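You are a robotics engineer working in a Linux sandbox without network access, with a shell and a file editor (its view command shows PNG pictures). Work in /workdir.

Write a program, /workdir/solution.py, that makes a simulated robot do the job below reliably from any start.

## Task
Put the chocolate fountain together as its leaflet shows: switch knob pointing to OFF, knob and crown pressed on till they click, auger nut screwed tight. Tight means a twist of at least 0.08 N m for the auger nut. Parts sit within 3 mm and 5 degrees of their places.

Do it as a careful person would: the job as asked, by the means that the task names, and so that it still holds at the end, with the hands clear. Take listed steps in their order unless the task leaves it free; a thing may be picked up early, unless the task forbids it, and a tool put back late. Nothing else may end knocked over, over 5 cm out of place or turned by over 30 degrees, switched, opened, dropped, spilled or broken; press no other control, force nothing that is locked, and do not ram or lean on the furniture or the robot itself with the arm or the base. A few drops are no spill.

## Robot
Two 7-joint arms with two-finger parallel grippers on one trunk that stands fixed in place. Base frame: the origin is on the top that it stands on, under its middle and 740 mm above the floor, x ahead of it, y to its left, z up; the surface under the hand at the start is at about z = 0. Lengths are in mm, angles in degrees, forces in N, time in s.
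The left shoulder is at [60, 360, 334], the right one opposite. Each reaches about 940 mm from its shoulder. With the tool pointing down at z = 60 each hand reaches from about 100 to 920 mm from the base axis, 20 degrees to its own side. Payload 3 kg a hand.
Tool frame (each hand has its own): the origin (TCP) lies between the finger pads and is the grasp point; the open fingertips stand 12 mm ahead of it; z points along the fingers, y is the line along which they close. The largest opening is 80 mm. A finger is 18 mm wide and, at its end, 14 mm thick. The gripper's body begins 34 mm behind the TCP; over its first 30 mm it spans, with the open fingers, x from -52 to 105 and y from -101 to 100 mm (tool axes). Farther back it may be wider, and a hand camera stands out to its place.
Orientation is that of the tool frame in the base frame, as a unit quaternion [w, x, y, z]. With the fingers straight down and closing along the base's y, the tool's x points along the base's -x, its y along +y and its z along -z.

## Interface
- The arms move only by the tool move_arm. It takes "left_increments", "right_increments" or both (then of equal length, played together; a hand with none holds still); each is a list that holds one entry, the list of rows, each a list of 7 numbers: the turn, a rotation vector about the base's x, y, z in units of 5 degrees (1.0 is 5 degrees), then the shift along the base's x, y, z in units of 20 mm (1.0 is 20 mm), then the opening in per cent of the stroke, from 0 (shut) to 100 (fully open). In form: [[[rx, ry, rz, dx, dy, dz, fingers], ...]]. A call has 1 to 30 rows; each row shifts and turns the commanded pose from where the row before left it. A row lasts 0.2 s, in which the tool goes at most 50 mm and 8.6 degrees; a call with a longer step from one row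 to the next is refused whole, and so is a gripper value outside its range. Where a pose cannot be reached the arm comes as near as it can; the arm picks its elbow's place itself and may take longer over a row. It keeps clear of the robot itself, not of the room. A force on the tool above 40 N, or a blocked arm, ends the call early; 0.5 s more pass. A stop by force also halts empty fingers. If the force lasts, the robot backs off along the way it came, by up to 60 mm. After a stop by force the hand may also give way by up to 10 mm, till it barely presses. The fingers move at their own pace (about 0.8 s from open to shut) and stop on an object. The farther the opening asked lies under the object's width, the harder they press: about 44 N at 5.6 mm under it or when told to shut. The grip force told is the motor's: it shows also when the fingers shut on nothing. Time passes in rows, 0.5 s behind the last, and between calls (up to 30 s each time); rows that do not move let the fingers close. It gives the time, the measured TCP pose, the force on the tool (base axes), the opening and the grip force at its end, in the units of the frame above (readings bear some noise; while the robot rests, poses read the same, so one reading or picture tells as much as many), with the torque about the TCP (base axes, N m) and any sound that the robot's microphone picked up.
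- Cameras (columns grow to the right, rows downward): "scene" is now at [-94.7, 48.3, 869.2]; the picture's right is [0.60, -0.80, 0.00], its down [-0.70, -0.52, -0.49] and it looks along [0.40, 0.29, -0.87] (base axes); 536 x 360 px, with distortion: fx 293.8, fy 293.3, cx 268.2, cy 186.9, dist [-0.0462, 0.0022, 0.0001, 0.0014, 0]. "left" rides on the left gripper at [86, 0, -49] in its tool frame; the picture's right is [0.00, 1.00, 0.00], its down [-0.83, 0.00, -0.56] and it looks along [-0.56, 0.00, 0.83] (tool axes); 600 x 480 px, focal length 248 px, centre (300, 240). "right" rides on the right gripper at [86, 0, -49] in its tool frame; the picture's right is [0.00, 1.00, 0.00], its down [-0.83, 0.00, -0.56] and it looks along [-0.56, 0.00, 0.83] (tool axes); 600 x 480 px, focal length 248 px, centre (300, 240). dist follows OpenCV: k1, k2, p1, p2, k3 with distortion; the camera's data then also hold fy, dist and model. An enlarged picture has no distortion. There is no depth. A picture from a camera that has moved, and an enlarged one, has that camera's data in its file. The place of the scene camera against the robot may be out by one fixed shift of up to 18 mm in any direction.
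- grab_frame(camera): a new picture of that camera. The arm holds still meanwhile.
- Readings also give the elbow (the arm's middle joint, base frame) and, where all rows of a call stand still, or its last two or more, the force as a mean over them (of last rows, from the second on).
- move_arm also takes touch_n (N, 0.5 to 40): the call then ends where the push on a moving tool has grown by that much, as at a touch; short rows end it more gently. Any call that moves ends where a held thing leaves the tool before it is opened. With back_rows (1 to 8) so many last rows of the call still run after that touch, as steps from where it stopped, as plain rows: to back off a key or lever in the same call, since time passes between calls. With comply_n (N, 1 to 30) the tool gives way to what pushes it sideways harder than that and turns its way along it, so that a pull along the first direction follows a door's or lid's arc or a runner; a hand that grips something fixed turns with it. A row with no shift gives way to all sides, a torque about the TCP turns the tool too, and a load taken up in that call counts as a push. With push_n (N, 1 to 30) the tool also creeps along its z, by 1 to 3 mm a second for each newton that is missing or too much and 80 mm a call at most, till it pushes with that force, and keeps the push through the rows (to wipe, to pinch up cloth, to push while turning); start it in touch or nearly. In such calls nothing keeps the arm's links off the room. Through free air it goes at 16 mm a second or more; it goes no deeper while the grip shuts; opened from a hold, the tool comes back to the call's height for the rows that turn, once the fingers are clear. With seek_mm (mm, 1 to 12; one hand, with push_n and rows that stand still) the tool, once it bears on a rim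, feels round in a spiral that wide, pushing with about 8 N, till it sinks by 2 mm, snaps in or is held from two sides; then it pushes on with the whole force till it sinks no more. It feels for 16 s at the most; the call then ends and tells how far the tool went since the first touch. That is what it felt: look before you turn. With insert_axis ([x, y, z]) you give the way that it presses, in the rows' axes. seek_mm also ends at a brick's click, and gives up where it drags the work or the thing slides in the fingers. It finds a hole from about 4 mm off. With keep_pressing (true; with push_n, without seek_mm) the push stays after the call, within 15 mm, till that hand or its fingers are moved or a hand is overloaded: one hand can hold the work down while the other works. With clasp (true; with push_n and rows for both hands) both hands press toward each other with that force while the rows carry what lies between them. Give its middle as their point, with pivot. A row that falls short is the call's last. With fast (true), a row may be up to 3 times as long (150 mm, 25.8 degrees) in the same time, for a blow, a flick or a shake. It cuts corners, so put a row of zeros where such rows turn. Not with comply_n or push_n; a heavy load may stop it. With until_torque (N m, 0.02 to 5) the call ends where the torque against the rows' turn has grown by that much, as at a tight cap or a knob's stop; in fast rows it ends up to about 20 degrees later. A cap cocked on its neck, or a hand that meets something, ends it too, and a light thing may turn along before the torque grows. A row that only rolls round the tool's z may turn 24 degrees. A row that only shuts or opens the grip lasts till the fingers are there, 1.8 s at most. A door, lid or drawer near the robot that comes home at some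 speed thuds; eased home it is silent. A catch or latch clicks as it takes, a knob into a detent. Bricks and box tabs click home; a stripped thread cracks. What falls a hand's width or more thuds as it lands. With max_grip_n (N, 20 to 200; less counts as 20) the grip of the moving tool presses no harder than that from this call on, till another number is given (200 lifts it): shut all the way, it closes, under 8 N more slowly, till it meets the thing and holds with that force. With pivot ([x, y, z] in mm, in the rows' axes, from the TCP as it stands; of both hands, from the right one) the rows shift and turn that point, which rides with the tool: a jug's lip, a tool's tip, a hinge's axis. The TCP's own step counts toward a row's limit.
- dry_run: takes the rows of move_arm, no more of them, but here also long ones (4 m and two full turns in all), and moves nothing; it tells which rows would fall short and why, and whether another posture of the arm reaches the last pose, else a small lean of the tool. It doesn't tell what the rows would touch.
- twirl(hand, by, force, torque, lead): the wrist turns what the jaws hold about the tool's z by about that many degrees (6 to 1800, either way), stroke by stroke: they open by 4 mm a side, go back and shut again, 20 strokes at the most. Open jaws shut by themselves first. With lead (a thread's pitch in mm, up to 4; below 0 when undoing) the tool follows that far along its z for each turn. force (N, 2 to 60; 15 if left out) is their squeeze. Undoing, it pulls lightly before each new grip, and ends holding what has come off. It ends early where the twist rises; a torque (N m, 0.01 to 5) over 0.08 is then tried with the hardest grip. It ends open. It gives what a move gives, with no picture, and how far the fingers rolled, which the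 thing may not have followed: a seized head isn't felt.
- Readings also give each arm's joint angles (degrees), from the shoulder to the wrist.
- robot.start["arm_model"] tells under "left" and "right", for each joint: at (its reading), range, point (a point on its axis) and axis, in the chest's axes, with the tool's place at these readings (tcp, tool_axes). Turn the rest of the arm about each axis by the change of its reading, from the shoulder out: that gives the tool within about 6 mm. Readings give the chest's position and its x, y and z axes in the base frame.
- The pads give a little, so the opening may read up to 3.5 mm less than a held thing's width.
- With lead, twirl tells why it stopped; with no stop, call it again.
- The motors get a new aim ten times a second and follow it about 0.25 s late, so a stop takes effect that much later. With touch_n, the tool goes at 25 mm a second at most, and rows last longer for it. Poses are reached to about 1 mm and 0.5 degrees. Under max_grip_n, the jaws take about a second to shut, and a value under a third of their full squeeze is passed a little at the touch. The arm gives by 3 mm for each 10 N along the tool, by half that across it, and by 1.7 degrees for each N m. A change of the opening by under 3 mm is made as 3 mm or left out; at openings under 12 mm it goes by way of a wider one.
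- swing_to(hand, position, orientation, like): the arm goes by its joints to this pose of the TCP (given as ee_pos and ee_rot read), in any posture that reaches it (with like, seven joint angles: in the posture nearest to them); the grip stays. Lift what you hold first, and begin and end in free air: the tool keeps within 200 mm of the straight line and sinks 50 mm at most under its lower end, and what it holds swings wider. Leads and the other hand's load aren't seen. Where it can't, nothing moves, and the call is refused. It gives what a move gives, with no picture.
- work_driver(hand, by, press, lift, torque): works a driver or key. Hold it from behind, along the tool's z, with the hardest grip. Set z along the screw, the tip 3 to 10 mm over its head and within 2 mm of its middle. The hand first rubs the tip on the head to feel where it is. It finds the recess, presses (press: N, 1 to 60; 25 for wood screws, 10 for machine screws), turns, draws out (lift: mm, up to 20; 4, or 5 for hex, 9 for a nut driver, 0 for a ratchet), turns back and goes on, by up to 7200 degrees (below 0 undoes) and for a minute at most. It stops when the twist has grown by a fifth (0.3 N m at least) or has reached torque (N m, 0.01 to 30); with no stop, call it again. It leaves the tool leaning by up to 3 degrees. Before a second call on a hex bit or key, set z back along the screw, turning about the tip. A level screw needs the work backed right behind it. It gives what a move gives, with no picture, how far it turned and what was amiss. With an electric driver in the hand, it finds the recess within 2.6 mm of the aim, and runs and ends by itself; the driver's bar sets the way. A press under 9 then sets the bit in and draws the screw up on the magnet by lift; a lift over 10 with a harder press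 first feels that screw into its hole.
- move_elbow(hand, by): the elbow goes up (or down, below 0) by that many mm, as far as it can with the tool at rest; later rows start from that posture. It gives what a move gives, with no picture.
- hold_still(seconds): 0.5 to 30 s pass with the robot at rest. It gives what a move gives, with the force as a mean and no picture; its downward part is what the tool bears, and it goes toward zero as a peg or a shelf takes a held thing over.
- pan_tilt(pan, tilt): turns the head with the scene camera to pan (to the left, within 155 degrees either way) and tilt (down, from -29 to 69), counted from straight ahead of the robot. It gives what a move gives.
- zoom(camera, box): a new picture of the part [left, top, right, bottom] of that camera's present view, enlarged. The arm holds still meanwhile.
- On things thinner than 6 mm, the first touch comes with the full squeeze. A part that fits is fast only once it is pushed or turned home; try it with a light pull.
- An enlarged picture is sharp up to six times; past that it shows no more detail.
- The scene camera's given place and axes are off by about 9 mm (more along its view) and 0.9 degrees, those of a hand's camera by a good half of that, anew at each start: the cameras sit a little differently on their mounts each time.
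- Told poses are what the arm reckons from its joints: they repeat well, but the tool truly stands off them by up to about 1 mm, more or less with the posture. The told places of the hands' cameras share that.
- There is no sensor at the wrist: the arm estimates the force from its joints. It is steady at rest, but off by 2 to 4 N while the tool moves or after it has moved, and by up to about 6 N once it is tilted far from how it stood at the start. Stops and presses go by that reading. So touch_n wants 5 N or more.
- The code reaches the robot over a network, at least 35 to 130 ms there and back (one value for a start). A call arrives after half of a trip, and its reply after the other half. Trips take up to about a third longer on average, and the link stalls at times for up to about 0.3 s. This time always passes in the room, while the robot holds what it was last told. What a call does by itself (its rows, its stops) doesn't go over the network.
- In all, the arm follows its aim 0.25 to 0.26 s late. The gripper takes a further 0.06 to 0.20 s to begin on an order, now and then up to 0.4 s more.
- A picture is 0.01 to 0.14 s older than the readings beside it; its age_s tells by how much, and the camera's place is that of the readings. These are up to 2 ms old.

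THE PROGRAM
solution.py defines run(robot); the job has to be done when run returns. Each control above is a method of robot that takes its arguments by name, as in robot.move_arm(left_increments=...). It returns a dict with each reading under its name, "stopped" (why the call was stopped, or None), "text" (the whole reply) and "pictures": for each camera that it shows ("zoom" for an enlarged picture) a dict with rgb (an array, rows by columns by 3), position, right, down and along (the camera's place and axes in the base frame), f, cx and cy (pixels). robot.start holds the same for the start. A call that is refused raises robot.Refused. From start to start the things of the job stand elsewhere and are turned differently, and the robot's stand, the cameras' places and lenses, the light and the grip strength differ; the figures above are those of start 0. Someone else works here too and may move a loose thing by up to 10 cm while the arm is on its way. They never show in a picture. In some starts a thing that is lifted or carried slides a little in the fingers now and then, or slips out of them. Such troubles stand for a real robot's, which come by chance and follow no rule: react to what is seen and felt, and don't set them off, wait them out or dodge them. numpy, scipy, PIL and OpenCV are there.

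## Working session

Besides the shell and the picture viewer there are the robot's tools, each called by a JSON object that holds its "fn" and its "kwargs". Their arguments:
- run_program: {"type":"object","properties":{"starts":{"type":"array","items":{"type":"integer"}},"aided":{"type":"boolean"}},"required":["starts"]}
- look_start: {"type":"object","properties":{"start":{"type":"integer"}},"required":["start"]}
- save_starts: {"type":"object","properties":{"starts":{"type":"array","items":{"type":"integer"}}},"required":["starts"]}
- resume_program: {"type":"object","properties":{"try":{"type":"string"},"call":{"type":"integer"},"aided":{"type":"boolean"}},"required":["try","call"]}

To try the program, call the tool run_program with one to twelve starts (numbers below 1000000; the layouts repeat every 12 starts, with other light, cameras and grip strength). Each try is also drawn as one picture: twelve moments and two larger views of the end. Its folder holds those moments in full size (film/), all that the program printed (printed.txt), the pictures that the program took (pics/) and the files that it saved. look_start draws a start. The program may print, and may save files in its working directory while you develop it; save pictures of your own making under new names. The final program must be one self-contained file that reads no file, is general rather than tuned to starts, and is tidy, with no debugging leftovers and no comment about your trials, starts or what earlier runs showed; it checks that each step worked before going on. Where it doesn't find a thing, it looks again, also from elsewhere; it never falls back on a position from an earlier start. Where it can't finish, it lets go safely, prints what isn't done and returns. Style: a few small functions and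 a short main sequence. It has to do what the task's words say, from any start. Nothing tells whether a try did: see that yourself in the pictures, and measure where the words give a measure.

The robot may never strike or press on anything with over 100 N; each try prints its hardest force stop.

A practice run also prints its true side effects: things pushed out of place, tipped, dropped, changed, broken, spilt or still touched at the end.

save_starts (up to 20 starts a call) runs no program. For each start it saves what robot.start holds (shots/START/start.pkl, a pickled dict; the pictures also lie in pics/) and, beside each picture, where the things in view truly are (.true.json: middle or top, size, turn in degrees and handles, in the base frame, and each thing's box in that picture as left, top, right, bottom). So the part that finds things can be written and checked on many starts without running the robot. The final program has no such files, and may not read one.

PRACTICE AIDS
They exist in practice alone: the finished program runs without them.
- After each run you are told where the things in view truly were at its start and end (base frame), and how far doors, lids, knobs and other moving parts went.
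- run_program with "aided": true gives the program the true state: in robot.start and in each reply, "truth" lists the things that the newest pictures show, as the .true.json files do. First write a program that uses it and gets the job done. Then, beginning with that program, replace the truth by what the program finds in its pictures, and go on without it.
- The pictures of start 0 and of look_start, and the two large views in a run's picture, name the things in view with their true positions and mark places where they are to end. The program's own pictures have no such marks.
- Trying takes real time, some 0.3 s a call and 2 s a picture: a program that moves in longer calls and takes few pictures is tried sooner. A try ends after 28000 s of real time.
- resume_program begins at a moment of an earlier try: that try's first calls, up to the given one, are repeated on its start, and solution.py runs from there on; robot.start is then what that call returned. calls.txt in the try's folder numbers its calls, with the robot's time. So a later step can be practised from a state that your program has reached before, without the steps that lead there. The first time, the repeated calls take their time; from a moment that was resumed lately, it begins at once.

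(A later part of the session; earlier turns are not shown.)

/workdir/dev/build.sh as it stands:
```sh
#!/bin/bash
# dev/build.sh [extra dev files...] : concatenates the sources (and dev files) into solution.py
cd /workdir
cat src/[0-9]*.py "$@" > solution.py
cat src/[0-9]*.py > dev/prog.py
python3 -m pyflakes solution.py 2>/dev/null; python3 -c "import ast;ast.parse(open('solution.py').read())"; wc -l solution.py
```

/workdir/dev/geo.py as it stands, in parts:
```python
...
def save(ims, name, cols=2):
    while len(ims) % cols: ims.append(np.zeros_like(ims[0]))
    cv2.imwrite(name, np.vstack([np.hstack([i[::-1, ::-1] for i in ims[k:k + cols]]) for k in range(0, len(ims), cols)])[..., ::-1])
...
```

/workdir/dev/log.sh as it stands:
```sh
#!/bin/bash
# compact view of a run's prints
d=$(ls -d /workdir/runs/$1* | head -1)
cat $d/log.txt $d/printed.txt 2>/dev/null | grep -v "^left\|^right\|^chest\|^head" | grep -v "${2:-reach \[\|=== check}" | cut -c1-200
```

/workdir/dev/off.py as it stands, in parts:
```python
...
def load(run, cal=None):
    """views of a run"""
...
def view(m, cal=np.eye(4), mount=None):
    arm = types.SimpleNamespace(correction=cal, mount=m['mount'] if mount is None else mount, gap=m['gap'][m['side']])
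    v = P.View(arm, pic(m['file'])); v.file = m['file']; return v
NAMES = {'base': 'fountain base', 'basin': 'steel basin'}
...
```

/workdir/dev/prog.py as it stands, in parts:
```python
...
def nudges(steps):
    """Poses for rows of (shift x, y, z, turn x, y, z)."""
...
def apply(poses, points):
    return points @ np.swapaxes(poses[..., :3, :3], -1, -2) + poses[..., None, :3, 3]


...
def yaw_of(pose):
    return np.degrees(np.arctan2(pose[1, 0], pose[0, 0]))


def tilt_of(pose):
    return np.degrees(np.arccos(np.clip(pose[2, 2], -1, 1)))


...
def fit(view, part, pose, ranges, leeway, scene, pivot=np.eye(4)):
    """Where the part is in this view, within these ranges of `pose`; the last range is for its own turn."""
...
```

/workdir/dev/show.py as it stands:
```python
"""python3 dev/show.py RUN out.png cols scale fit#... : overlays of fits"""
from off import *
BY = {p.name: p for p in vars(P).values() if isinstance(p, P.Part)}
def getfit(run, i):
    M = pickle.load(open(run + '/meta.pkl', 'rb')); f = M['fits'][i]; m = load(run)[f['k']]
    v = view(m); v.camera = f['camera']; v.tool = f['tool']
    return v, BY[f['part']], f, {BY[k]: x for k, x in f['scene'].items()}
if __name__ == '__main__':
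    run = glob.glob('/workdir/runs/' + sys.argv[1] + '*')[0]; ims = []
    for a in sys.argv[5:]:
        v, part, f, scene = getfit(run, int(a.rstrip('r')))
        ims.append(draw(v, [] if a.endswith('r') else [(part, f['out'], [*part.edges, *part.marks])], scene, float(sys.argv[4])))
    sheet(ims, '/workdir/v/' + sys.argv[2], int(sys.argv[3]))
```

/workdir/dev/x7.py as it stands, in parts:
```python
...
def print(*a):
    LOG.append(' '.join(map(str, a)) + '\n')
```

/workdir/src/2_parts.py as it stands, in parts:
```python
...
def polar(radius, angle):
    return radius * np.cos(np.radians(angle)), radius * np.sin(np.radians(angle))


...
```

```bash
cd /workdir/dev; for s in 25 30 32; do echo ---- $s; ./log.sh 038_start$s "=== check" | grep -v "^Trouble.*place.$" | cut -c1-250 | awk '!seen[substr($0,1,60)]++' | tail -22; done
```

```text
---- 25
TRUE switch knob [169.0, 765.0, 9.0] [0.0, 17.0] yaw 120.0 tilt 0
   survey: {'base': [372, 478], 'switch knob': [168, 765]} missing []
[102] t=167.3 reach [167. 765.  54.] lean 0 q [ -56.   16.  -16.  151.   19.   14. -149.] plan-q [-20.  -1.  16.   1. -19.  -1.  14.] err 0.6/0.1 (4.6s)
[103] t=167.3 fit#52 switch knob at [167.69 766.01   0.07] yaw 30.3 tilt 0.0 moved [-0.07  0.76  0.07] [0.   0.   0.57] share 0.96 (0.3s)
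[105] t=169.5 reach [168. 766.  54.] lean 0 q [ -55.   16.  -16.  151.   19.   14. -148.] plan-q [-20.  -1.  16.   1. -19.  -1.  14.] err 0.3/0.1 (1.9s)
[106] t=169.5 fit#53 switch knob at [167.79 765.97  -0.05] yaw 30.2 tilt 0.0 moved [ 0.1  -0.04 -0.13] [ 0.    0.   -0.05] share 0.99 (0.2s)
[111] t=175.5 fit#54 switch knob HELD at [167.07 764.88  36.42] yaw 30.0 tilt 0.8 moved [ 0.01 -0.67 -0.57] [-0.57 -0.26  0.09] share 1.00 (0.1s)
[113] t=177.5 reach [169. 766.  58.] lean 0 q [ -55.   16.  -16.  151.   17.   14. -147.] plan-q [-20.  -1.  16.   1. -18.  -1.  13.] err 0.5/0.2 (3.1s)
[114] t=177.5 fit#55 switch knob HELD at [168.09 765.58  40.15] yaw 30.0 tilt 0.4 moved [ 0.01 -0.01 -0.  ] [-0.03 -0.04 -0.03] share 1.00 (0.1s)
[116] t=181.1 move_arm stopped=stopped in row 6 (left hand): TOUCH z=[167.6, 766.7, 17.7] F=[-1.1, 1.0, -1.0] gap=26.8 {}
TRUE switch knob [168.0, 766.0, 9.0] [0.0, 17.0] yaw 120.0 tilt 0
   survey: {'base': [372, 478], 'switch knob': [167, 766]} missing []
[134] t=210.2 reach [167. 766.  53.] lean 0 q [ -44.   18.  -25.  150.   29.   15. -157.] plan-q [-31.  -2.  25.   1. -29.  -2.  21.] err 0.6/0.1 (3.5s)
[135] t=210.2 fit#66 switch knob at [166.69 766.56   0.05] yaw 30.3 tilt 0.0 moved [-0.42  0.36  0.05] [0.   0.   0.92] share 0.99 (0.2s)
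[137] t=212.4 reach [167. 767.  54.] lean 0 q [ -44.   18.  -25.  150.   29.   15. -156.] plan-q [-31.  -2.  25.   1. -29.  -2.  21.] err 0.2/0.2 (1.8s)
[138] t=212.4 fit#67 switch knob at [166.91 766.58  -0.14] yaw 30.2 tilt 0.0 moved [ 0.22  0.02 -0.19] [ 0.    0.   -0.12] share 0.98 (0.4s)
[143] t=218.7 fit#68 switch knob HELD at [166.19 766.09  37.31] yaw 30.1 tilt 1.3 moved [-0.06 -0.53  0.03] [-0.87 -0.45  0.01] share 1.00 (0.2s)
[145] t=221.2 reach [168. 766.  57.] lean 1 q [ -44.   17.  -25.  150.   27.   15. -154.] plan-q [-31.  -2.  25.   1. -29.  -3.  21.] err 0.1/0.2 (3.6s)
[146] t=221.2 fit#69 switch knob HELD at [167.39 765.69  39.99] yaw 30.1 tilt 0.3 moved [-0.01  0.02  0.  ] [0.03 0.01 0.02] share 1.00 (0.1s)
[148] t=224.8 move_arm stopped=stopped in row 6 (left hand): TOUCH z=[168.3, 766.8, 17.1] F=[-1.0, 0.4, 0.9] gap=26.8 {}
Not done: switch knob, basin, auger, tower, large tier, medium tier, small tier, crown, auger nut
t 233.4 calls 153
---- 30
   survey: {'base': [383, 477]} missing []
[14] t=23.7 fit#10 base at [380.7  481.99   6.06] yaw 177.0 tilt 0.0 moved [-2.65  4.52  6.06] [0. 0. 0.] share 1.00 (0.5s)
[18] t=33.8 fit#11 base at [382.32 475.14   6.18] yaw 177.0 tilt 0.0 moved [ 1.62 -6.85  0.12] [0. 0. 0.] share 1.00 (0.4s)
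[21] t=36.2 fit#12 base at [382.92 476.01   5.88] yaw 177.0 tilt 0.0 moved [ 0.6   0.87 -0.3 ] [0. 0. 0.] share 1.00 (0.3s)
[25] t=46.2 fit#13 base at [380.04 481.64   6.06] yaw 177.0 tilt 0.0 moved [-2.88  5.63  0.18] [0. 0. 0.] share 1.00 (0.3s)
TRUE switch knob [140.0, 257.0, 9.0] [0.0, 17.0] yaw -24.0 tilt 0
   survey: {'base': [381, 479], 'switch knob': [140, 257]} missing []
[38] t=72.8 reach [142. 254.  57.] lean 48 q [ 32.   7.  19. 169.  -5.  52.   3.] plan-q [ 20.  -0. -18.   0.   4.  -0.  -3.] err 0.2/0.1 (3.7s)
[39] t=72.8 fit#24 switch knob at [139.48 256.36   0.33] yaw -114.0 tilt 0.0 moved [-0.72 -0.34  0.33] [0.   0.   0.12] share 0.93 (0.2s)
[41] t=75.2 reach [141. 254.  58.] lean 48 q [ 32.   7.  19. 169.  -4.  52.   2.] plan-q [ 20.  -0. -19.   0.   4.  -0.  -3.] err 0.2/0.1 (2.5s)
[42] t=75.2 fit#25 switch knob at [139.72 256.29   0.31] yaw -114.2 tilt 0.0 moved [ 0.25 -0.07 -0.02] [ 0.    0.   -0.15] share 0.92 (0.2s)
[47] t=81.7 fit#26 switch knob HELD at [139.01 256.7   37.48] yaw -113.7 tilt 1.2 moved [-1.12  0.37 -0.29] [1.25 0.3  0.43] share 0.84 (0.2s)
[50] t=90.2 reach [ 63. 786.  61.] lean 46 q [-51.  43. -40. 114.  23.  83. -19.] plan-q [-39.  -9.  40.   1. -23.  -4.  19.] err 0.7/0.3 (13.8s)
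[51] t=90.2 fit#27 switch knob HELD at [ 63.9  782.17  40.66] yaw 29.4 tilt 2.5 moved [ 0.19  0.77 -0.75] [ 2.02 -0.53 -0.21] share 0.95 (0.1s)
[53] t=94.0 move_arm stopped=stopped in row 5 (left hand): TOUCH z=[63.3, 786.0, 20.7] F=[-1.0, 0.3, 1.2] gap=26.9 {}
[58] t=102.2 reach [ 64. 782.  56.] lean 19 q [-35.  25. -50. 147.  86.  34.  49.] plan-q [-77.  -8.  75.   3. -24. -23.  11.] err 0.2/0.1 (5.3s)
[59] t=102.2 fit#28 switch knob at [ 62.69 781.71  -0.87] yaw 30.1 tilt 0.0 moved [-1.31 -0.29 -0.87] [0.   0.   0.06] share 0.96 (0.2s)
[61] t=106.6 reach [ 62. 781.  55.] lean 19 q [-36.  25. -49. 146.  86.  34.  48.] plan-q [-76.  -8.  74.   3. -23. -24.  11.] err 0.3/0.2 (3.8s)
[62] t=106.6 fit#29 switch knob at [ 62.86 781.42  -0.69] yaw 30.2 tilt 0.0 moved [ 0.17 -0.29  0.18] [0.   0.   0.09] share 0.95 (0.2s)
[67] t=113.0 fit#30 switch knob HELD at [ 63.5  781.25  36.31] yaw 29.3 tilt 2.3 moved [ 0.19  1.12 -0.02] [ 1.76 -1.61 -0.78] share 0.72 (0.2s)
Not done: switch knob, basin, auger, tower, large tier, medium tier, small tier, crown, auger nut
t 124.9 calls 73
---- 32
TRUE base [316.0, 471.0, 40.0] [0.0, 80.0] yaw -91.0 tilt 0
   survey: {'base': [342, 467]} missing []
   survey: {'base': [342, 466]} missing []
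Not done: switch knob, basin, auger, tower, large tier, medium tier, small tier, crown, auger nut
t 75.7 calls 46
```

```bash
cd /workdir/dev; echo --- 27; ./log.sh 038_start27 | sed -n '/basin at/,$p' | cut -c1-190 | head -50; echo --- 28; ./log.sh 038_start28 | tail -12;  echo --- 31; ./log.sh 038_start31 | tail -16; echo --- 24;  ./log.sh 038_start24 | grep -B6 -A6 Trouble | head -24
```

```text
--- 27
[147] t=216.1 fit#58 basin at [384.72 691.28  -0.53] yaw -155.2 tilt 0.0 moved [ 0.53  1.11 -0.53] [  -0.     -0.   -120.27] share 0.94 (0.5s)
[150] t=218.3 fit#59 basin at [384.95 691.03  -0.55] yaw -155.2 tilt 0.0 moved [ 0.22 -0.25 -0.02] [ 0.    0.   -0.01] share 0.97 (0.6s)
[155] t=227.2 fit#60 basin HELD at [384.01 692.03  63.91] yaw -155.5 tilt 0.1 moved [-0.96  0.1   0.34] [-0.07 -0.25 -0.36] share 0.89 (0.4s)
[157] t=229.5 move_arm stopped=stopped in row 4 (left hand): the held thing left the tool z=[410.3, 576.7, 147.7] F=[0.5, 1.9, -0.4] gap=0.0 {}
Trouble: the basin slipped out of the fingers.
TRUE basin [410.0, 630.0, 22.0] [0.0, 44.0] yaw -76.0 tilt 0
   survey: {'base': [384, 474], 'basin': [409, 630]} missing []
[171] t=249.6 fit#70 base at [384.18 474.87  -0.29] yaw 174.3 tilt 0.0 moved [-0.09  0.53 -0.29] [ 0.    0.   -0.11] share 0.94 (0.2s)
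[175] t=255.8 fit#71 basin at [409.88 630.26  -0.62] yaw -46.2 tilt 0.0 moved [ 0.82  0.52 -0.62] [  0.     0.   119.99] share 0.94 (0.5s)
[178] t=257.9 fit#72 basin at [409.92 630.35  -0.51] yaw -46.2 tilt 0.0 moved [0.04 0.09 0.11] [ 0.    0.   -0.02] share 0.94 (0.4s)
[183] t=266.7 fit#73 basin HELD at [409.68 630.68  63.99] yaw -46.2 tilt 0.1 moved [0.58 0.49 0.34] [-0.08  0.27 -0.16] share 0.92 (0.2s)
[187] t=270.7 fit#74 basin HELD at [383.26 474.84  92.35] yaw -65.8 tilt 0.4 moved [-0.   -0.02  0.02] [0.02 0.01 0.05] share 0.90 (0.3s)
   fed basin [ 0.38 -0.4   1.04] [ 1.8  0.6 -0.4]
[192] t=278.5 fit#75 basin at [383.51 474.73  51.38] yaw -65.9 tilt 0.1 moved [-0.67 -0.14 -0.33] [-0.11 -0.49 -0.05] share 0.98 (0.7s)
TRUE basin [384.0, 474.0, 74.0] [52.0, 96.0] yaw -96.0 tilt 0
TRUE auger [174.0, 642.0, 79.0] [12.0, 146.0] yaw -59.0 tilt 0
   survey: {'base': [384, 474], 'auger': [172, 641]} missing []
[205] t=302.6 fit#84 auger at [173.1  643.41  11.05] yaw -31.2 tilt 0.0 moved [ 1.18  2.1  -0.95] [  0.     0.   -31.17] share 0.76 (0.8s)
[208] t=305.4 fit#85 auger at [172.8  643.71  11.11] yaw -30.2 tilt 0.0 moved [-0.3   0.3   0.06] [0.   0.   1.01] share 0.75 (0.4s)
[213] t=312.8 fit#86 auger HELD at [173.3  643.53  61.81] yaw -30.4 tilt 1.0 moved [ 0.9  -0.23  0.84] [ 0.7  -0.9  -0.39] share 0.79 (0.4s)
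[216] t=316.8 fit#87 basin at [383.86 475.14  51.08] yaw -65.9 tilt 0.0 moved [ 0.58  0.93 -0.92] [ 0.    0.   -0.02] share 0.99 (0.4s)
[218] t=318.8 fit#88 auger HELD at [383.62 475.73  91.5 ] yaw -94.7 tilt 0.1 moved [ 0.13  0.33 -0.43] [0.11 0.17 1.14] share 0.76 (0.3s)
[220] t=322.1 move_arm stopped=stopped in row 5 (left hand): TOUCH z=[386.3, 475.1, 201.6] F=[0.1, 0.8, 2.8] gap=9.1 {}
Trouble: the auger does not go on.
[225] t=326.4 fit#89 basin at [384.02 474.81  51.07] yaw -66.0 tilt 0.0 moved [ 0.16 -0.33 -0.01] [ 0.    0.   -0.03] share 0.96 (0.4s)
[227] t=328.3 fit#90 auger HELD at [381.92 475.91  92.06] yaw -95.4 tilt 0.9 moved [-1.43  0.35  0.23] [0.18 0.62 0.26] share 0.78 (0.3s)
[229] t=331.5 move_arm stopped=stopped in row 5 (left hand): TOUCH z=[386.9, 475.2, 201.7] F=[-0.2, 0.3, 1.1] gap=9.1 {}
Trouble: the auger does not go on.
[234] t=335.9 fit#91 basin at [383.89 474.87  51.27] yaw -66.0 tilt 0.0 moved [-0.13  0.06  0.2 ] [ 0.  0. -0.] share 0.96 (0.4s)
[236] t=337.8 fit#92 auger HELD at [381.35 475.28  92.62] yaw -95.8 tilt 0.9 moved [-1.26 -0.04  0.24] [-0.01  0.49 -0.09] share 0.78 (0.3s)
[238] t=341.1 move_arm stopped=stopped in row 5 (left hand): TOUCH z=[386.9, 475.1, 201.4] F=[-0.4, 0.8, 0.9] gap=9.1 {}
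Trouble: the auger does not go on.
[243] t=345.2 fit#93 basin at [384.06 474.94  51.22] yaw -65.9 tilt 0.0 moved [ 0.16  0.07 -0.05] [0.   0.   0.02] share 0.95 (0.4s)
[245] t=347.2 fit#94 auger HELD at [381.74 474.42  89.75] yaw -96.3 tilt 2.4 moved [-2.31 -0.33 -2.2 ] [-0.37  2.61 -0.5 ] share 0.76 (0.6s)
[247] t=350.7 move_arm stopped=stopped in row 6 (left hand): TOUCH z=[383.5, 474.2, 201.3] F=[-0.8, -0.2, 1.2] gap=9.2 {}
Trouble: the auger does not go on.
Not done: auger, tower, large tier, medium tier, small tier, crown, auger nut
t 355.1 calls 250
Trouble: the switch knob is out of reach.
Trouble: the basin slipped out of the fingers.
Trouble: the auger does not go on.
Trouble: the auger does not go on.
Trouble: the auger does not go on.
Trouble: the auger does not go on.
Not done: auger, tower, large tier, medium tier, small tier, crown, auger nut
t 355.1 calls 250
--- 28
Trouble: the tower is not where it was expected.
[347] t=498.2 fit#136 tower at [380.29 475.39  54.05] yaw 55.4 tilt 0.0 moved [-6.08  1.83 -1.  ] [0. 0. 0.] share 0.50 (0.1s)
Trouble: the tower is not where it was expected.
Not done: crown, auger nut
t 501.5 calls 349
Trouble: the switch knob is out of reach.
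Trouble: the tower is not where it was expected.
Trouble: the tower is not where it was expected.
Trouble: the tower is not where it was expected.
Trouble: the tower is not where it was expected.
Not done: crown, auger nut
t 501.5 calls 349
--- 31
[247] t=382.2 fit#101 medium tier HELD at [364.97 490.61 212.01] yaw -29.8 tilt 3.5 moved [ 1.41  1.09 -1.34] [ 2.48 -2.17  0.01] share 0.52 (0.1s)
Trouble: the medium tier is not in the fingers as it was gripped.
[251] t=385.9 fit#102 tower at [365.06 489.33  55.26] yaw -60.0 tilt 0.0 moved [ 0.2   0.23 -0.21] [0. 0. 0.] share 1.00 (0.2s)
[253] t=388.2 fit#103 medium tier HELD at [366.91 489.62 211.6 ] yaw -60.0 tilt 3.4 moved [ 2.02  0.42 -1.53] [ 0.93 -3.22  0.  ] share 0.44 (0.2s)
Trouble: the medium tier is not in the fingers as it was gripped.
[257] t=391.4 fit#104 tower at [365.04 489.05  55.28] yaw -60.0 tilt 0.0 moved [-0.03 -0.29  0.03] [0. 0. 0.] share 1.00 (0.2s)
[259] t=393.7 fit#105 medium tier HELD at [366.47 489.1  212.03] yaw -59.9 tilt 3.2 moved [ 1.69  0.09 -1.24] [ 1.11 -3.12  0.01] share 0.57 (0.1s)
Trouble: the medium tier is not in the fingers as it was gripped.
Not done: medium tier, small tier, crown, auger nut
t 397.0 calls 261
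Trouble: the medium tier is not in the fingers as it was gripped.
Trouble: the medium tier is not in the fingers as it was gripped.
Trouble: the medium tier is not in the fingers as it was gripped.
Trouble: the medium tier is not in the fingers as it was gripped.
Not done: medium tier, small tier, crown, auger nut
t 397.0 calls 261
--- 24
[83] t=142.8 fit#33 switch knob at [259.14 468.93  26.42] yaw 178.0 tilt 0.7 moved [-0.03 -0.49  0.46] [ 0.14 -0.83  0.  ] share 0.94 (0.1s)
TRUE switch knob [260.0, 469.0, 35.0] [26.0, 43.0] yaw -92.0 tilt 0
TRUE basin [385.0, 690.0, 22.0] [0.0, 44.0] yaw -65.0 tilt 0
   survey: {'base': [361, 465], 'basin': [383, 689]} missing []
[95] t=162.0 fit#43 base at [361.34 465.85  -0.01] yaw 178.1 tilt 0.0 moved [ 0.62  0.81 -0.01] [ 0.    0.   -0.07] share 0.93 (0.2s)
[99] t=166.0 fit#44 basin at [393.05 687.02   1.9 ] yaw 15.8 tilt 0.0 moved [ 9.99 -2.37  1.9 ] [ 0.    0.   51.15] share 0.11 (0.4s)
Trouble: the basin is not where it was expected.
TRUE basin [392.0, 741.0, 22.0] [0.0, 44.0] yaw -66.0 tilt 0
   survey: {'base': [361, 465], 'basin': [392, 739]} missing []
[113] t=186.4 fit#54 base at [361.35 465.98  -0.24] yaw 178.1 tilt 0.0 moved [ 0.5   1.03 -0.24] [0.   0.   0.15] share 0.95 (0.2s)
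[117] t=191.2 fit#55 basin at [390.57 741.6   -0.87] yaw -36.5 tilt 0.0 moved [-1.35  2.45 -0.87] [0.   0.   1.94] share 0.99 (0.5s)
[120] t=194.6 fit#56 basin at [390.61 741.6   -0.73] yaw -36.5 tilt 0.0 moved [ 0.04 -0.    0.14] [ 0.    0.   -0.04] share 0.96 (0.3s)
[125] t=203.5 fit#57 basin HELD at [390.72 741.78  63.56] yaw -36.5 tilt 0.0 moved [0.5  0.1  0.57] [ 0.06 -0.12  0.25] share 0.88 (0.5s)
--
[377] t=628.6 twirl stopped=None z=[361.7, 467.0, 215.4] F=[-2.9, -3.5, 0.1] gap=35.5 {'fingers rolled': 1130.0, 'strokes': 7}
[378] t=688.5 twirl stopped=None z=[361.6, 465.9, 213.4] F=[-1.8, -1.2, 0.2] gap=35.5 {'fingers rolled': 900.0, 'strokes': 6}
[379] t=712.6 twirl stopped=the twist at the wrist rose to the torque asked for z=[362.0, 466.6, 212.9] F=[-3.3, -3.2, 0.4] gap=35.5 {'fingers rolled': 142.0, 'strokes': 3}
[382] t=714.9 fit#143 auger nut at [361.32 465.96 191.02] yaw 138.2 tilt 0.3 moved [-0.48 -0.19  0.71] [0.87 0.34 0.  ] share 0.90 (0.1s)
TRUE auger nut [362.0, 466.0, 203.0] [191.0, 215.0] yaw -166.0 tilt 0
t 724.9 calls 385
Trouble: the basin is not where it was expected.
t 724.9 calls 385
```

```bash
cd /workdir/dev; python3 show.py 038_start27 a.png 3 1 84 86 88; python3 show.py 038_start28 b.png 3 1 136 136r 133;  python3 show.py 038_start31 c.png 3 1 101 105 105r; python3 -c "
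from PIL import Image
ims=[Image.open(f'/workdir/v/{k}.png') for k in 'abc']
o=Image.new('RGB',(1800,1440))
for i,m in enumerate(ims): o.paste(m,(0,480*i))
o.save('/workdir/v/a.png')"
```

```text
(no output)
```

View /workdir/v/a.png

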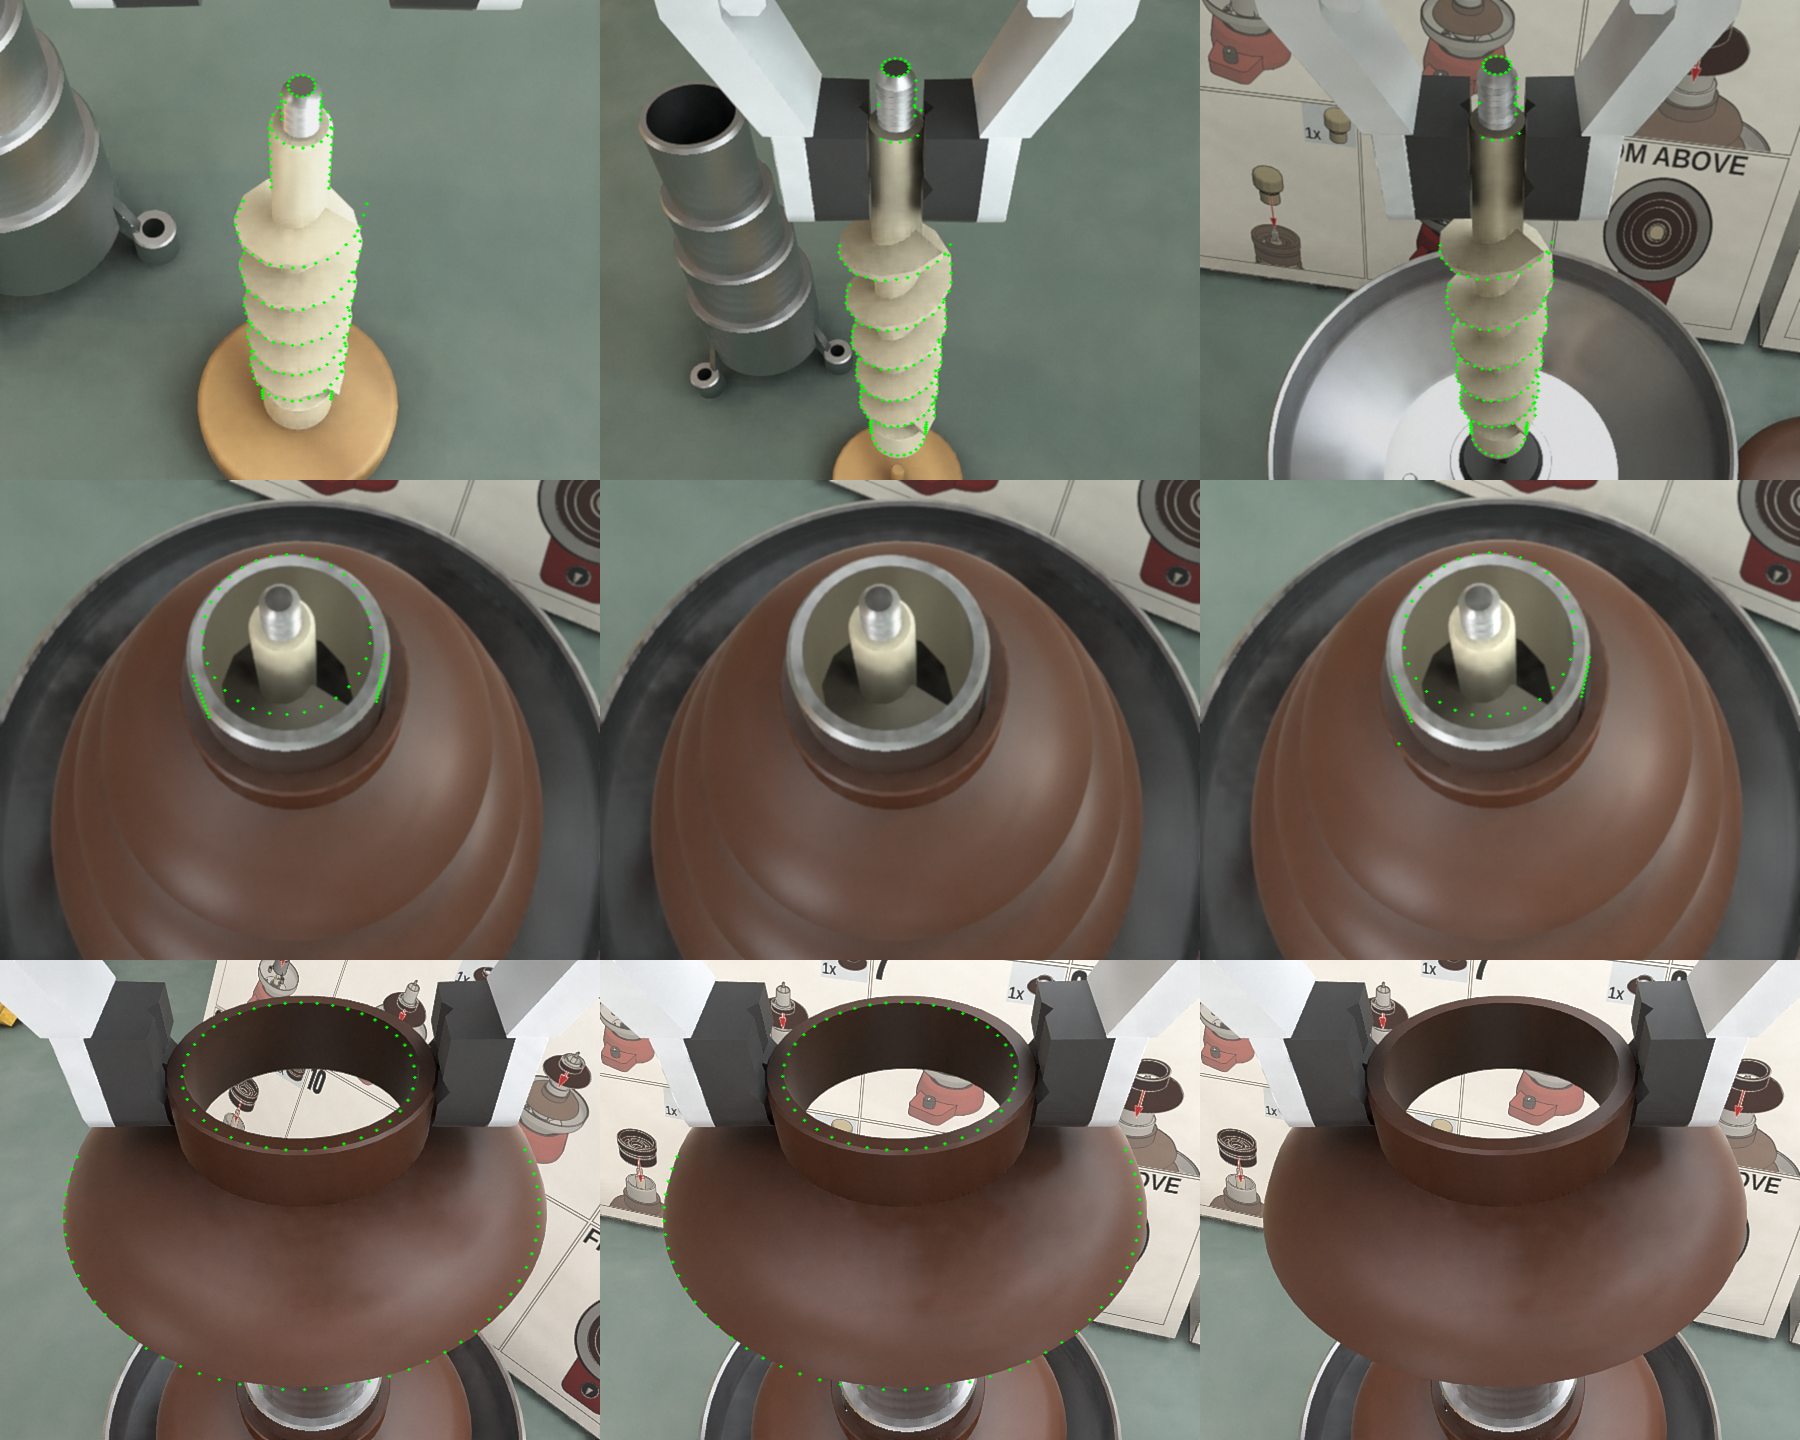

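```bash
cd /workdir/dev; cat dims.py; cat > bench.py <<'E'
"""python3 bench.py PARTS [held|free|all] [perturb] : repeats recorded close-up fits and compares with the truth"""
from show import *
from multiprocessing import Pool
import functools
RUNS = [r for r in sorted(glob.glob('/workdir/runs/0*')) if os.path.exists(r + '/meta.pkl') and int(r.split('/')[-1][:3]) >= 28]
@functools.lru_cache(4)
def meta(run): return pickle.load(open(run + '/meta.pkl', 'rb')), load(run)
def truth_of(m, name):
    t = m['truth'] or []
    for x in (t['things'] if isinstance(t, dict) else t):
        if x['name'] == NAMES.get(name, name): return x
def cases(names, kind='all'):
    for run in RUNS:
        M, ms = meta(run)
        if not isinstance(M, dict): continue
        for i, f in enumerate(M['fits']):
            held = f['pivot'][2, 2] < 0
            if any(f['part'] == n or f['part'].startswith(n + ' ') and n != 'auger' or f['part'].endswith(' ' + n) for n in names) and ms[f['k']]['key'] == 'zoom' and kind in ('all', 'held' if held else 'free') and max(f['ranges'][:3]) < 20:
                yield run, i
def get(run, i):
    M, ms = meta(run); f = M['fits'][i]; m = ms[f['k']]
    v = view(m); v.camera = f['camera']; v.tool = f['tool']
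    return v, BY[f['part']], f, {BY[k]: x for k, x in f['scene'].items()}, truth_of(m, f['part'])
def error(part, out, t):
    if t is None: return None
    c = apply(out, np.array([[0, 0, part.height / 2]]))[0]
    yaw = P.yaw_of(out); e = c - t['centre']; dy = 0
    if part is P.AUGER: dy = (yaw - t['yaw'] + 180) % 360 - 180
    if part is P.KNOB or part is P.BASE: dy = (yaw - t['yaw'] + 90 + 180) % 360 - 180
    if part in (P.BASIN, P.TOWER): dy = (yaw - t['yaw'] - 30 + 60) % 120 - 60
    if part is P.TOWER: e[:2] += P.polar(8.5, t['yaw'] + 90)
    if part is P.BASE: e[:2] += P.polar(27.5, yaw)
    return np.r_[e, dy, P.tilt_of(out) - t['tilt']]
HELD = None
def one(a):
    run, i, seed = a
    v, part, f, scene, t = get(run, i); pose = f['pose']; ranges, leeway = f['ranges'], f['leeway']
    held = f['pivot'][2, 2] < 0
    if held and hasattr(P, 'SLIDE'): ranges, leeway = P.SLIDE
    if seed:
        rng = np.random.default_rng(seed * 1000 + i)
        pose = pose @ f['pivot'] @ P.nudges(rng.uniform(-.5, .5, 6) * np.minimum(ranges, [99] * 5 + [6])) @ inv(f['pivot'])
    t0 = time.time(); out, share = P.fit(v, part, pose, ranges, leeway, scene, f['pivot'])
    return run.split('/')[-1], i, part.name, held, error(part, out, t), share, time.time() - t0, out
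if __name__ == '__main__':
    cv2.setNumThreads(1)
    C = [(r, i, s) for r, i in cases(sys.argv[1].split(','), sys.argv[2] if len(sys.argv) > 2 else 'all') for s in range(int(sys.argv[3]) + 1 if len(sys.argv) > 3 else 1)]
    R = Pool(2).map(one, C, 8)
    for key in sorted({(r[2], r[3]) for r in R}):
        rs = [r for r in R if (r[2], r[3]) == key]; E = np.array([r[4] for r in rs if r[4] is not None]); S = np.array([r[5] for r in rs])
        print(key, len(rs), 'share min/5%/med', S.min().round(2), np.percentile(S, 5).round(2), np.median(S).round(2), 'time', np.mean([r[6] for r in rs]).round(2), *(('med', np.median(E, 0), 'sd', E.std(0)) if len(E) else ()))
        bad = [r for r in rs if r[5] < 0.62 or r[4] is not None and (np.abs(r[4] - np.median(E, 0)) > [1.7, 1.7, 1.7, 3.5, 1.7]).any()]
        for r in bad[:12]: print('     ', r[0], r[1], r[4], round(r[5], 2))
        if len(bad) > 12: print('      ...', len(bad))
E
cd ..; dev/build.sh; cd dev; export OMP_NUM_THREADS=1 OPENBLAS_NUM_THREADS=1; time python3 bench.py auger,tier,tower,crown,nut,knob,basin,shaft all
```

```text
from show import *
from scipy.optimize import least_squares
import dataclasses
RUN='/workdir/runs/018_start11'
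F=pickle.load(open(RUN+'/meta.pkl','rb'))['fits']
def prim(kind, v, eye):
    if kind=='c':
        r,z=v[:2]; at=v[2:4] if len(v)>2 else (0,0); a=np.radians(np.arange(0,360,6.))
        return np.c_[at[0]+r*np.cos(a),at[1]+r*np.sin(a),z+0*a], np.c_[-np.sin(a),np.cos(a),0*a]
    if kind=='f':
        r,lo,hi=v[:3]; at=v[3:5] if len(v)>3 else (0,0); away=eye[:2]-at; half=np.arccos(min(1,r/norm(away))); b=np.arctan2(away[1],away[0])
        pts=np.array([[at[0]+r*np.cos(a),at[1]+r*np.sin(a),z] for a in (b-half,b+half) for z in np.linspace(lo,hi,10)])
        return pts,np.tile([0,0,1.],(20,1))
    if kind=='l':
        a,b=np.array(v[:3],float),np.array(v[3:6],float); s=np.linspace(.1,.9,12)[:,None]
        return a+s*(b-a),np.tile((b-a)/norm(b-a),(12,1))
def measure(name, model, x0, names=None, start=None, out='m.png', skip=(), reaches=(0.9,0.6,0.4,0.3), only=None, scale=0.66, yawfree=False):
    ids=[i for i,f in enumerate(F) if 'tag' in f and f['part']==name and i not in skip]
    V=[getfit(RUN,i) for i in ids]; part=V[0][1]; pose0=V[0][2]['out'] if start is None else start
    pose0=P.fit(V[1][0],part,pose0,[8,8,0,0,0,20*yawfree],[2,2,0,0,0],{})[0]
    keys=list(x0); n=len(keys); x=np.r_[[x0[k] for k in keys],0,0,0,np.zeros(3*len(V))]; xs=x.copy()
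    def pose(x,k): return shift(*x[n+3+3*k:n+6+3*k])@shift(x[n],x[n+1])@pose0@turn(z=x[n+2]*yawfree)
    def geo(x,k):
        eye=(inv(pose(x,k))@V[k][0].camera)[:3,3]; ps=[]
        for m in model(**dict(zip(keys,x))):
            p,t=prim(m[0],m[1],eye); ps.append((p,t,m[2:] and m[2]))
        keep=np.concatenate([np.ones(len(p),bool) if not side else (p[:,:2]@eye[:2]/norm(eye[:2])/norm(p[:,:2],axis=1)*(1 if side=='near' else -1)>0.1) for p,t,side in ps])
        return np.concatenate([p for p,_,_ in ps]),np.concatenate([t for _,t,_ in ps]),np.concatenate([[i]*len(p[0]) for i,p in enumerate(ps)]),keep
    for reach in reaches:
        meas=[]
        for k,(v,_,f,scene) in enumerate(V):
            p,t,lab,keep=geo(x,k); T=pose(x,k)
            vis,_=v.outline(part,T,[lambda e:(p,t)],{q:s for q,s in scene.items() if q is not part})
            m=np.array([(np.abs(vis-q).sum(1)<1e-9).any() for q in p])&keep
            sc=v.scale(apply(T,p)); px,nr,seen=v.snap(apply(T,p),t@T[:3,:3].T,max(2,reach*sc))
            meas.append((px,nr,m&seen,sc,lab,m))
        def res(x,split=False):
            out=[((V[k][0].project(apply(pose(x,k),geo(x,k)[0]))-px)*nr).sum(1)/sc/0.1 for k,(px,nr,m,sc,lab,_) in enumerate(meas)]
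            if split: return out
            return np.r_[np.concatenate([o[m[2]] for o,m in zip(out,meas)]),x[n+3:]/0.1,(x-xs)[:n+3]/5]
        x=least_squares(res,x,loss='cauchy').x
    print(name,{k:round(float(v),2) for k,v in zip(keys,x)},'xy yaw',pose(x,0)[:2,3],P.yaw_of(pose(x,0)).round(1)); R=res(x,True)
    for k,(r,m) in enumerate(zip(R,meas)):
        print('  ',ids[k],F[ids[k]]['tag'],x[n+3+3*k:n+6+3*k],' '.join(f'{np.median(r[m[2]&(m[4]==j)])/10:5.2f}/{np.median(np.abs(r[m[2]&(m[4]==j)]))/10:.2f}({(m[2]&(m[4]==j)).sum()}/{(m[5]&(m[4]==j)).sum()})' if (m[2]&(m[4]==j)).any() else '   -   ' for j in range(m[4].max()+1)))
    ims=[]
    for k in range(len(V)):
        p,t,_,_=geo(x,k); m=meas[k][5]; ims.append(draw(V[k][0],[(part,pose(x,k),[lambda e:(p[m],t[m])])],{},scale))
    sheet(ims,'/workdir/v/'+out,4 if len(ims)>6 else 3)
    return pose(x,0)
if __name__=='__main__':
  w=sys.argv[1:]
  P.KNOB.solids=[P.solid(0,15,13.3)]; P.NUT.solids=[P.solid(0,12,8),P.solid(12.6,21.5,11)]; P.CROWN.solids=[P.solid(0,17,19.7,17.5),P.solid(8,11,18,13.5),P.solid(8,13.5,8.7,5.7)]
  if 'knob' in w: measure('switch knob',lambda r1,z1,r0,rf,a,b,c,h:[('c',(r1,z1),'far'),('c',(r0,0),'near'),('f',(rf,1,10)),('l',(a,b,h,c,0,h)),('l',(a,-b,h,c,0,h)),('l',(a,-b,h,a,b,h))],dict(r1=13,z1=16.5,r0=14,rf=14,a=-2,b=4,c=12,h=17.3),yawfree=True,out='m.png')
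  if 'nut' in w: measure('auger nut',lambda r1,z1,r0,rf,rs,r2,z2:[('c',(r1,z1),'far'),('c',(r0,0),'near'),('f',(rf,14,21)),('f',(rs,1,8)),('c',(r2,z2),'near')],dict(r1=10.5,z1=24,r0=8,rf=11.8,rs=8,r2=11.8,z2=12.5),out='m2.png',reaches=(1.5,1,.6,.4))
  if 'crown' in w: measure('crown',lambda r1,z1,r0,rf,r2,z2,r3,z3,rl:[('c',(r1,z1)),('c',(r2,z2)),('c',(r0,0),'near'),('f',(rf,13,17)),('c',(r3,z3),'far'),('f',(rl,1,7))],dict(r1=17.5,z1=18,r0=19.5,rf=20.5,r2=5.7,z2=14,r3=20.2,z3=17.7,rl=19.7),reaches=(1.2,.8,.6,.4))
  for nm,b,s,h in (('small',16.4,38,24),('medium',19.9,49,25),('large',23.4,60,26)):
    if nm in w: measure(nm+' tier',lambda b,h,s,z0,c:[('c',(b,h)),('c',(s,z0)),('f',(c,h-8,h-1.5))],dict(b=b,h=h,s=s,z0=.2,c=b+3.6),out='m2.png',start=shift(360,317) if nm=='large' else None,reaches=(1.2,.8,.6,.4))
  if 'shaft' in w: measure('switch shaft',lambda r,h,f:[('c',(r,h)),('f',(f,3,9))],dict(r=2.2,h=11,f=3))
  if 'basin' in w: measure('basin',lambda r,h,R,z,c,p,ph,pr,pf:[('c',(r,h)),('c',(R,z)),('f',(c,4,10))]+[('c',(pr,ph,*P.polar(p,a))) for a in (60,180,300)]+[('f',(pf,4,11,*P.polar(p,a))) for a in (60,180,300)],dict(r=16.4,h=12,R=47.1,z=3,c=20,p=36,ph=14,pr=2,pf=3),yawfree=True,reaches=(1.2,.8,.6,.4))
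  if 'tower' in w: measure('tower',lambda r,h,a,b,c,d,p,ph,pr,po:[('c',(r,h)),('f',(a,104,128)),('f',(b,80,100)),('f',(c,56,76)),('f',(d,24,52))]+[('c',(q,ph,*P.polar(p,a))) for q in (pr,po) for a in (60,180,300)],dict(r=13.5,h=130,a=16,b=19.5,c=23,d=26.5,p=36,ph=12.5,pr=3.5,po=6.3),yawfree=True,out='m2.png',reaches=(1.2,.8,.6,.4))
952 solution.py
('auger', np.False_) 29 share min/5%/med 0.75 0.75 0.81 time 0.35 med [ 0.17  0.15 -0.03  0.03  0.  ] sd [0.64 0.65 0.54 7.21 0.05]
      038_start27 84 [-0.9   1.41 -0.95 27.83  0.  ] 0.76
      038_start27 85 [-1.2   1.71 -0.89 28.84  0.  ] 0.75
('auger', np.True_) 21 share min/5%/med 0.76 0.76 0.85 time 0.3 med [ 0.05  0.01 -0.06 -0.45  0.14] sd [ 0.69  0.61  0.76 12.35  0.52]
      038_start27 86 [-0.56  0.72  0.8  28.6   1.01] 0.79
      038_start27 88 [-0.28  0.77 -0.5  30.32 -0.91] 0.76
      038_start27 90 [-0.22  0.37  0.06 29.6  -1.13] 0.78
      038_start27 92 [-0.66  1.17  0.61 30.16 -1.15] 0.78
      038_start27 94 [ 1.49  0.9  -2.31 21.71  0.39] 0.76
('auger nut', np.False_) 9 share min/5%/med 0.9 0.9 0.93 time 0.14 med [-0.26 -0.1   0.04  0.    0.  ] sd [0.3  0.45 0.82 0.   0.26]
      038_start29 125 [-0.26 -0.54  1.99  0.    0.  ] 0.93
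('auger nut', np.True_) 12 share min/5%/med 0.86 0.87 0.92 time 0.08 med [-0.09  0.36 -0.58  0.    0.24] sd [0.7  0.59 1.23 0.   3.03]
      037_start2 78 [ 0.67 -0.18 -2.19  0.    5.91] 0.92
      038_start29 126 [ 0.6   1.09 -3.21  0.    8.71] 0.88
      038_start29 127 [-0.34  0.18 -3.47  0.   -3.27] 0.92
('basin', np.False_) 41 share min/5%/med 0.11 0.93 0.98 time 0.34 med [ 0.19  0.15 -0.62  0.04  0.  ] sd [0.52 8.37 0.51 7.99 0.1 ]
      038_start24 44 [  1.05 -53.98   1.9   51.76   0.  ] 0.11
('basin', np.True_) 15 share min/5%/med 0.86 0.88 0.92 time 0.31 med [ 0.12  0.17 -0.36 -0.28  0.14] sd [0.62 0.7  0.43 0.41 0.27]
('crown', np.False_) 7 share min/5%/med 0.94 0.95 0.99 time 0.21 med [-0.04  0.4  -0.88  0.    0.  ] sd [0.74 0.35 0.5  0.   0.13]
('crown', np.True_) 7 share min/5%/med 0.98 0.98 1.0 time 0.15 med [ 0.42  0.43 -0.48  0.    0.21] sd [0.85 0.47 0.52 0.   0.08]
('large tier', np.False_) 11 share min/5%/med 0.73 0.77 0.86 time 0.24 med [ 0.1  -0.12 -0.11  0.    0.  ] sd [0.38 0.42 0.54 0.   0.28]
('large tier', np.True_) 11 share min/5%/med 0.9 0.9 0.93 time 0.15 med [ 0.03  0.22 -0.37  0.    0.19] sd [0.39 0.63 0.47 0.   0.23]
('medium tier', np.False_) 14 share min/5%/med 0.85 0.85 0.92 time 0.2 med [-0.19  0.14 -0.61  0.    0.  ] sd [0.62 0.67 0.56 0.   0.2 ]
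('medium tier', np.True_) 22 share min/5%/med 0.44 0.51 0.97 time 0.14 med [-0.08 -0.04 -0.45  0.    0.22] sd [0.65 0.53 1.11 0.   1.5 ]
      038_start29 96 [0.01 0.6  1.26 0.   0.52] 0.99
      038_start29 97 [-0.31 -0.13  1.54  0.   -0.9 ] 0.97
      038_start31 96 [ 0.27 -0.3  -3.42  0.   -1.91] 0.75
      038_start31 97 [-0.13 -0.66 -2.81  0.   -1.58] 0.6
      038_start31 99 [-0.6  -1.18 -1.51  0.    3.53] 0.51
      038_start31 101 [ 0.46  0.04 -1.51  0.    3.53] 0.52
      038_start31 103 [ 1.2  -0.58 -0.92  0.    3.37] 0.44
      038_start31 105 [-0.19 -0.11 -1.49  0.    3.22] 0.57
('small tier', np.False_) 8 share min/5%/med 0.86 0.88 0.96 time 0.17 med [ 0.07  0.16 -0.33  0.    0.11] sd [0.54 0.47 0.57 0.   0.15]
('small tier', np.True_) 8 share min/5%/med 0.96 0.96 1.0 time 0.12 med [-0.04 -0.02 -0.04  0.    0.26] sd [0.42 0.34 0.39 0.   0.12]
('switch knob', np.False_) 50 share min/5%/med 0.8 0.89 0.96 time 0.19 med [-0.25  0.16 -0.54  0.01  0.  ] sd [0.72 0.68 1.14 0.46 0.38]
      038_start24 24 [-0.63  0.6   1.75 -0.04  0.  ] 0.94
      038_start27 24 [-0.9   0.53  1.91  0.58  0.  ] 0.95
      038_start27 25 [-0.82  0.55  1.72  0.39  0.  ] 0.93
      038_start29 24 [ 0.55  0.82  3.11 -0.14  0.  ] 0.99
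      038_start29 25 [ 0.45  1.13  2.89 -0.2   0.  ] 0.96
      038_start31 33 [ 0.59 -1.42 -1.26 -0.72  1.78] 0.93
('switch knob', np.True_) 44 share min/5%/med 0.72 0.84 0.99 time 0.13 med [-0.02  0.01 -0.22 -0.03  0.33] sd [0.7  0.76 0.87 0.56 1.25]
      038_start25 26 [-2.02  0.75  0.89  0.3   0.75] 0.97
      038_start27 26 [-0.64  0.8   1.37  0.2   2.89] 0.97
      038_start28 41 [ 0.85 -1.99 -0.5   0.65  0.12] 1.0
      038_start29 26 [ 0.44  1.1   2.43 -0.01  1.14] 0.98
      038_start29 27 [ 0.45 -0.08  2.16 -0.12 -0.39] 0.98
      038_start30 30 [-0.72 -0.   -0.2  -0.66  2.28] 0.72
      038_start31 26 [ 0.43 -1.35 -1.18 -0.66  6.02] 0.83
('switch shaft', np.False_) 8 share min/5%/med 0.88 0.89 0.94 time 0.05
('tower', np.False_) 43 share min/5%/med 0.0 0.52 0.95 time 0.35 med [ 0.54 -0.01  0.04  0.01  0.  ] sd [ 8.52 32.57 14.96  4.66 14.77]
      029_start0 0 [ -55.82 -216.13   99.18   30.84  -97.95] 0.0
      038_start28 133 [ 2.19 -0.1   1.25  0.4   0.  ] 0.55
      038_start28 134 [ 1.93 -0.32  1.37  0.4   0.  ] 0.55
      038_start28 135 [ 2.   -0.2   1.41  0.4   0.  ] 0.52
      038_start28 136 [ 2.75  0.65 -0.95  0.4   0.  ] 0.5
('tower', np.True_) 12 share min/5%/med 0.83 0.83 0.92 time 0.4 med [ 0.43  0.08 -0.44 -0.1   0.21] sd [0.71 0.74 0.47 0.29 0.24]
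real	0m56.638s
user	1m44.499s
sys	0m5.513s
```

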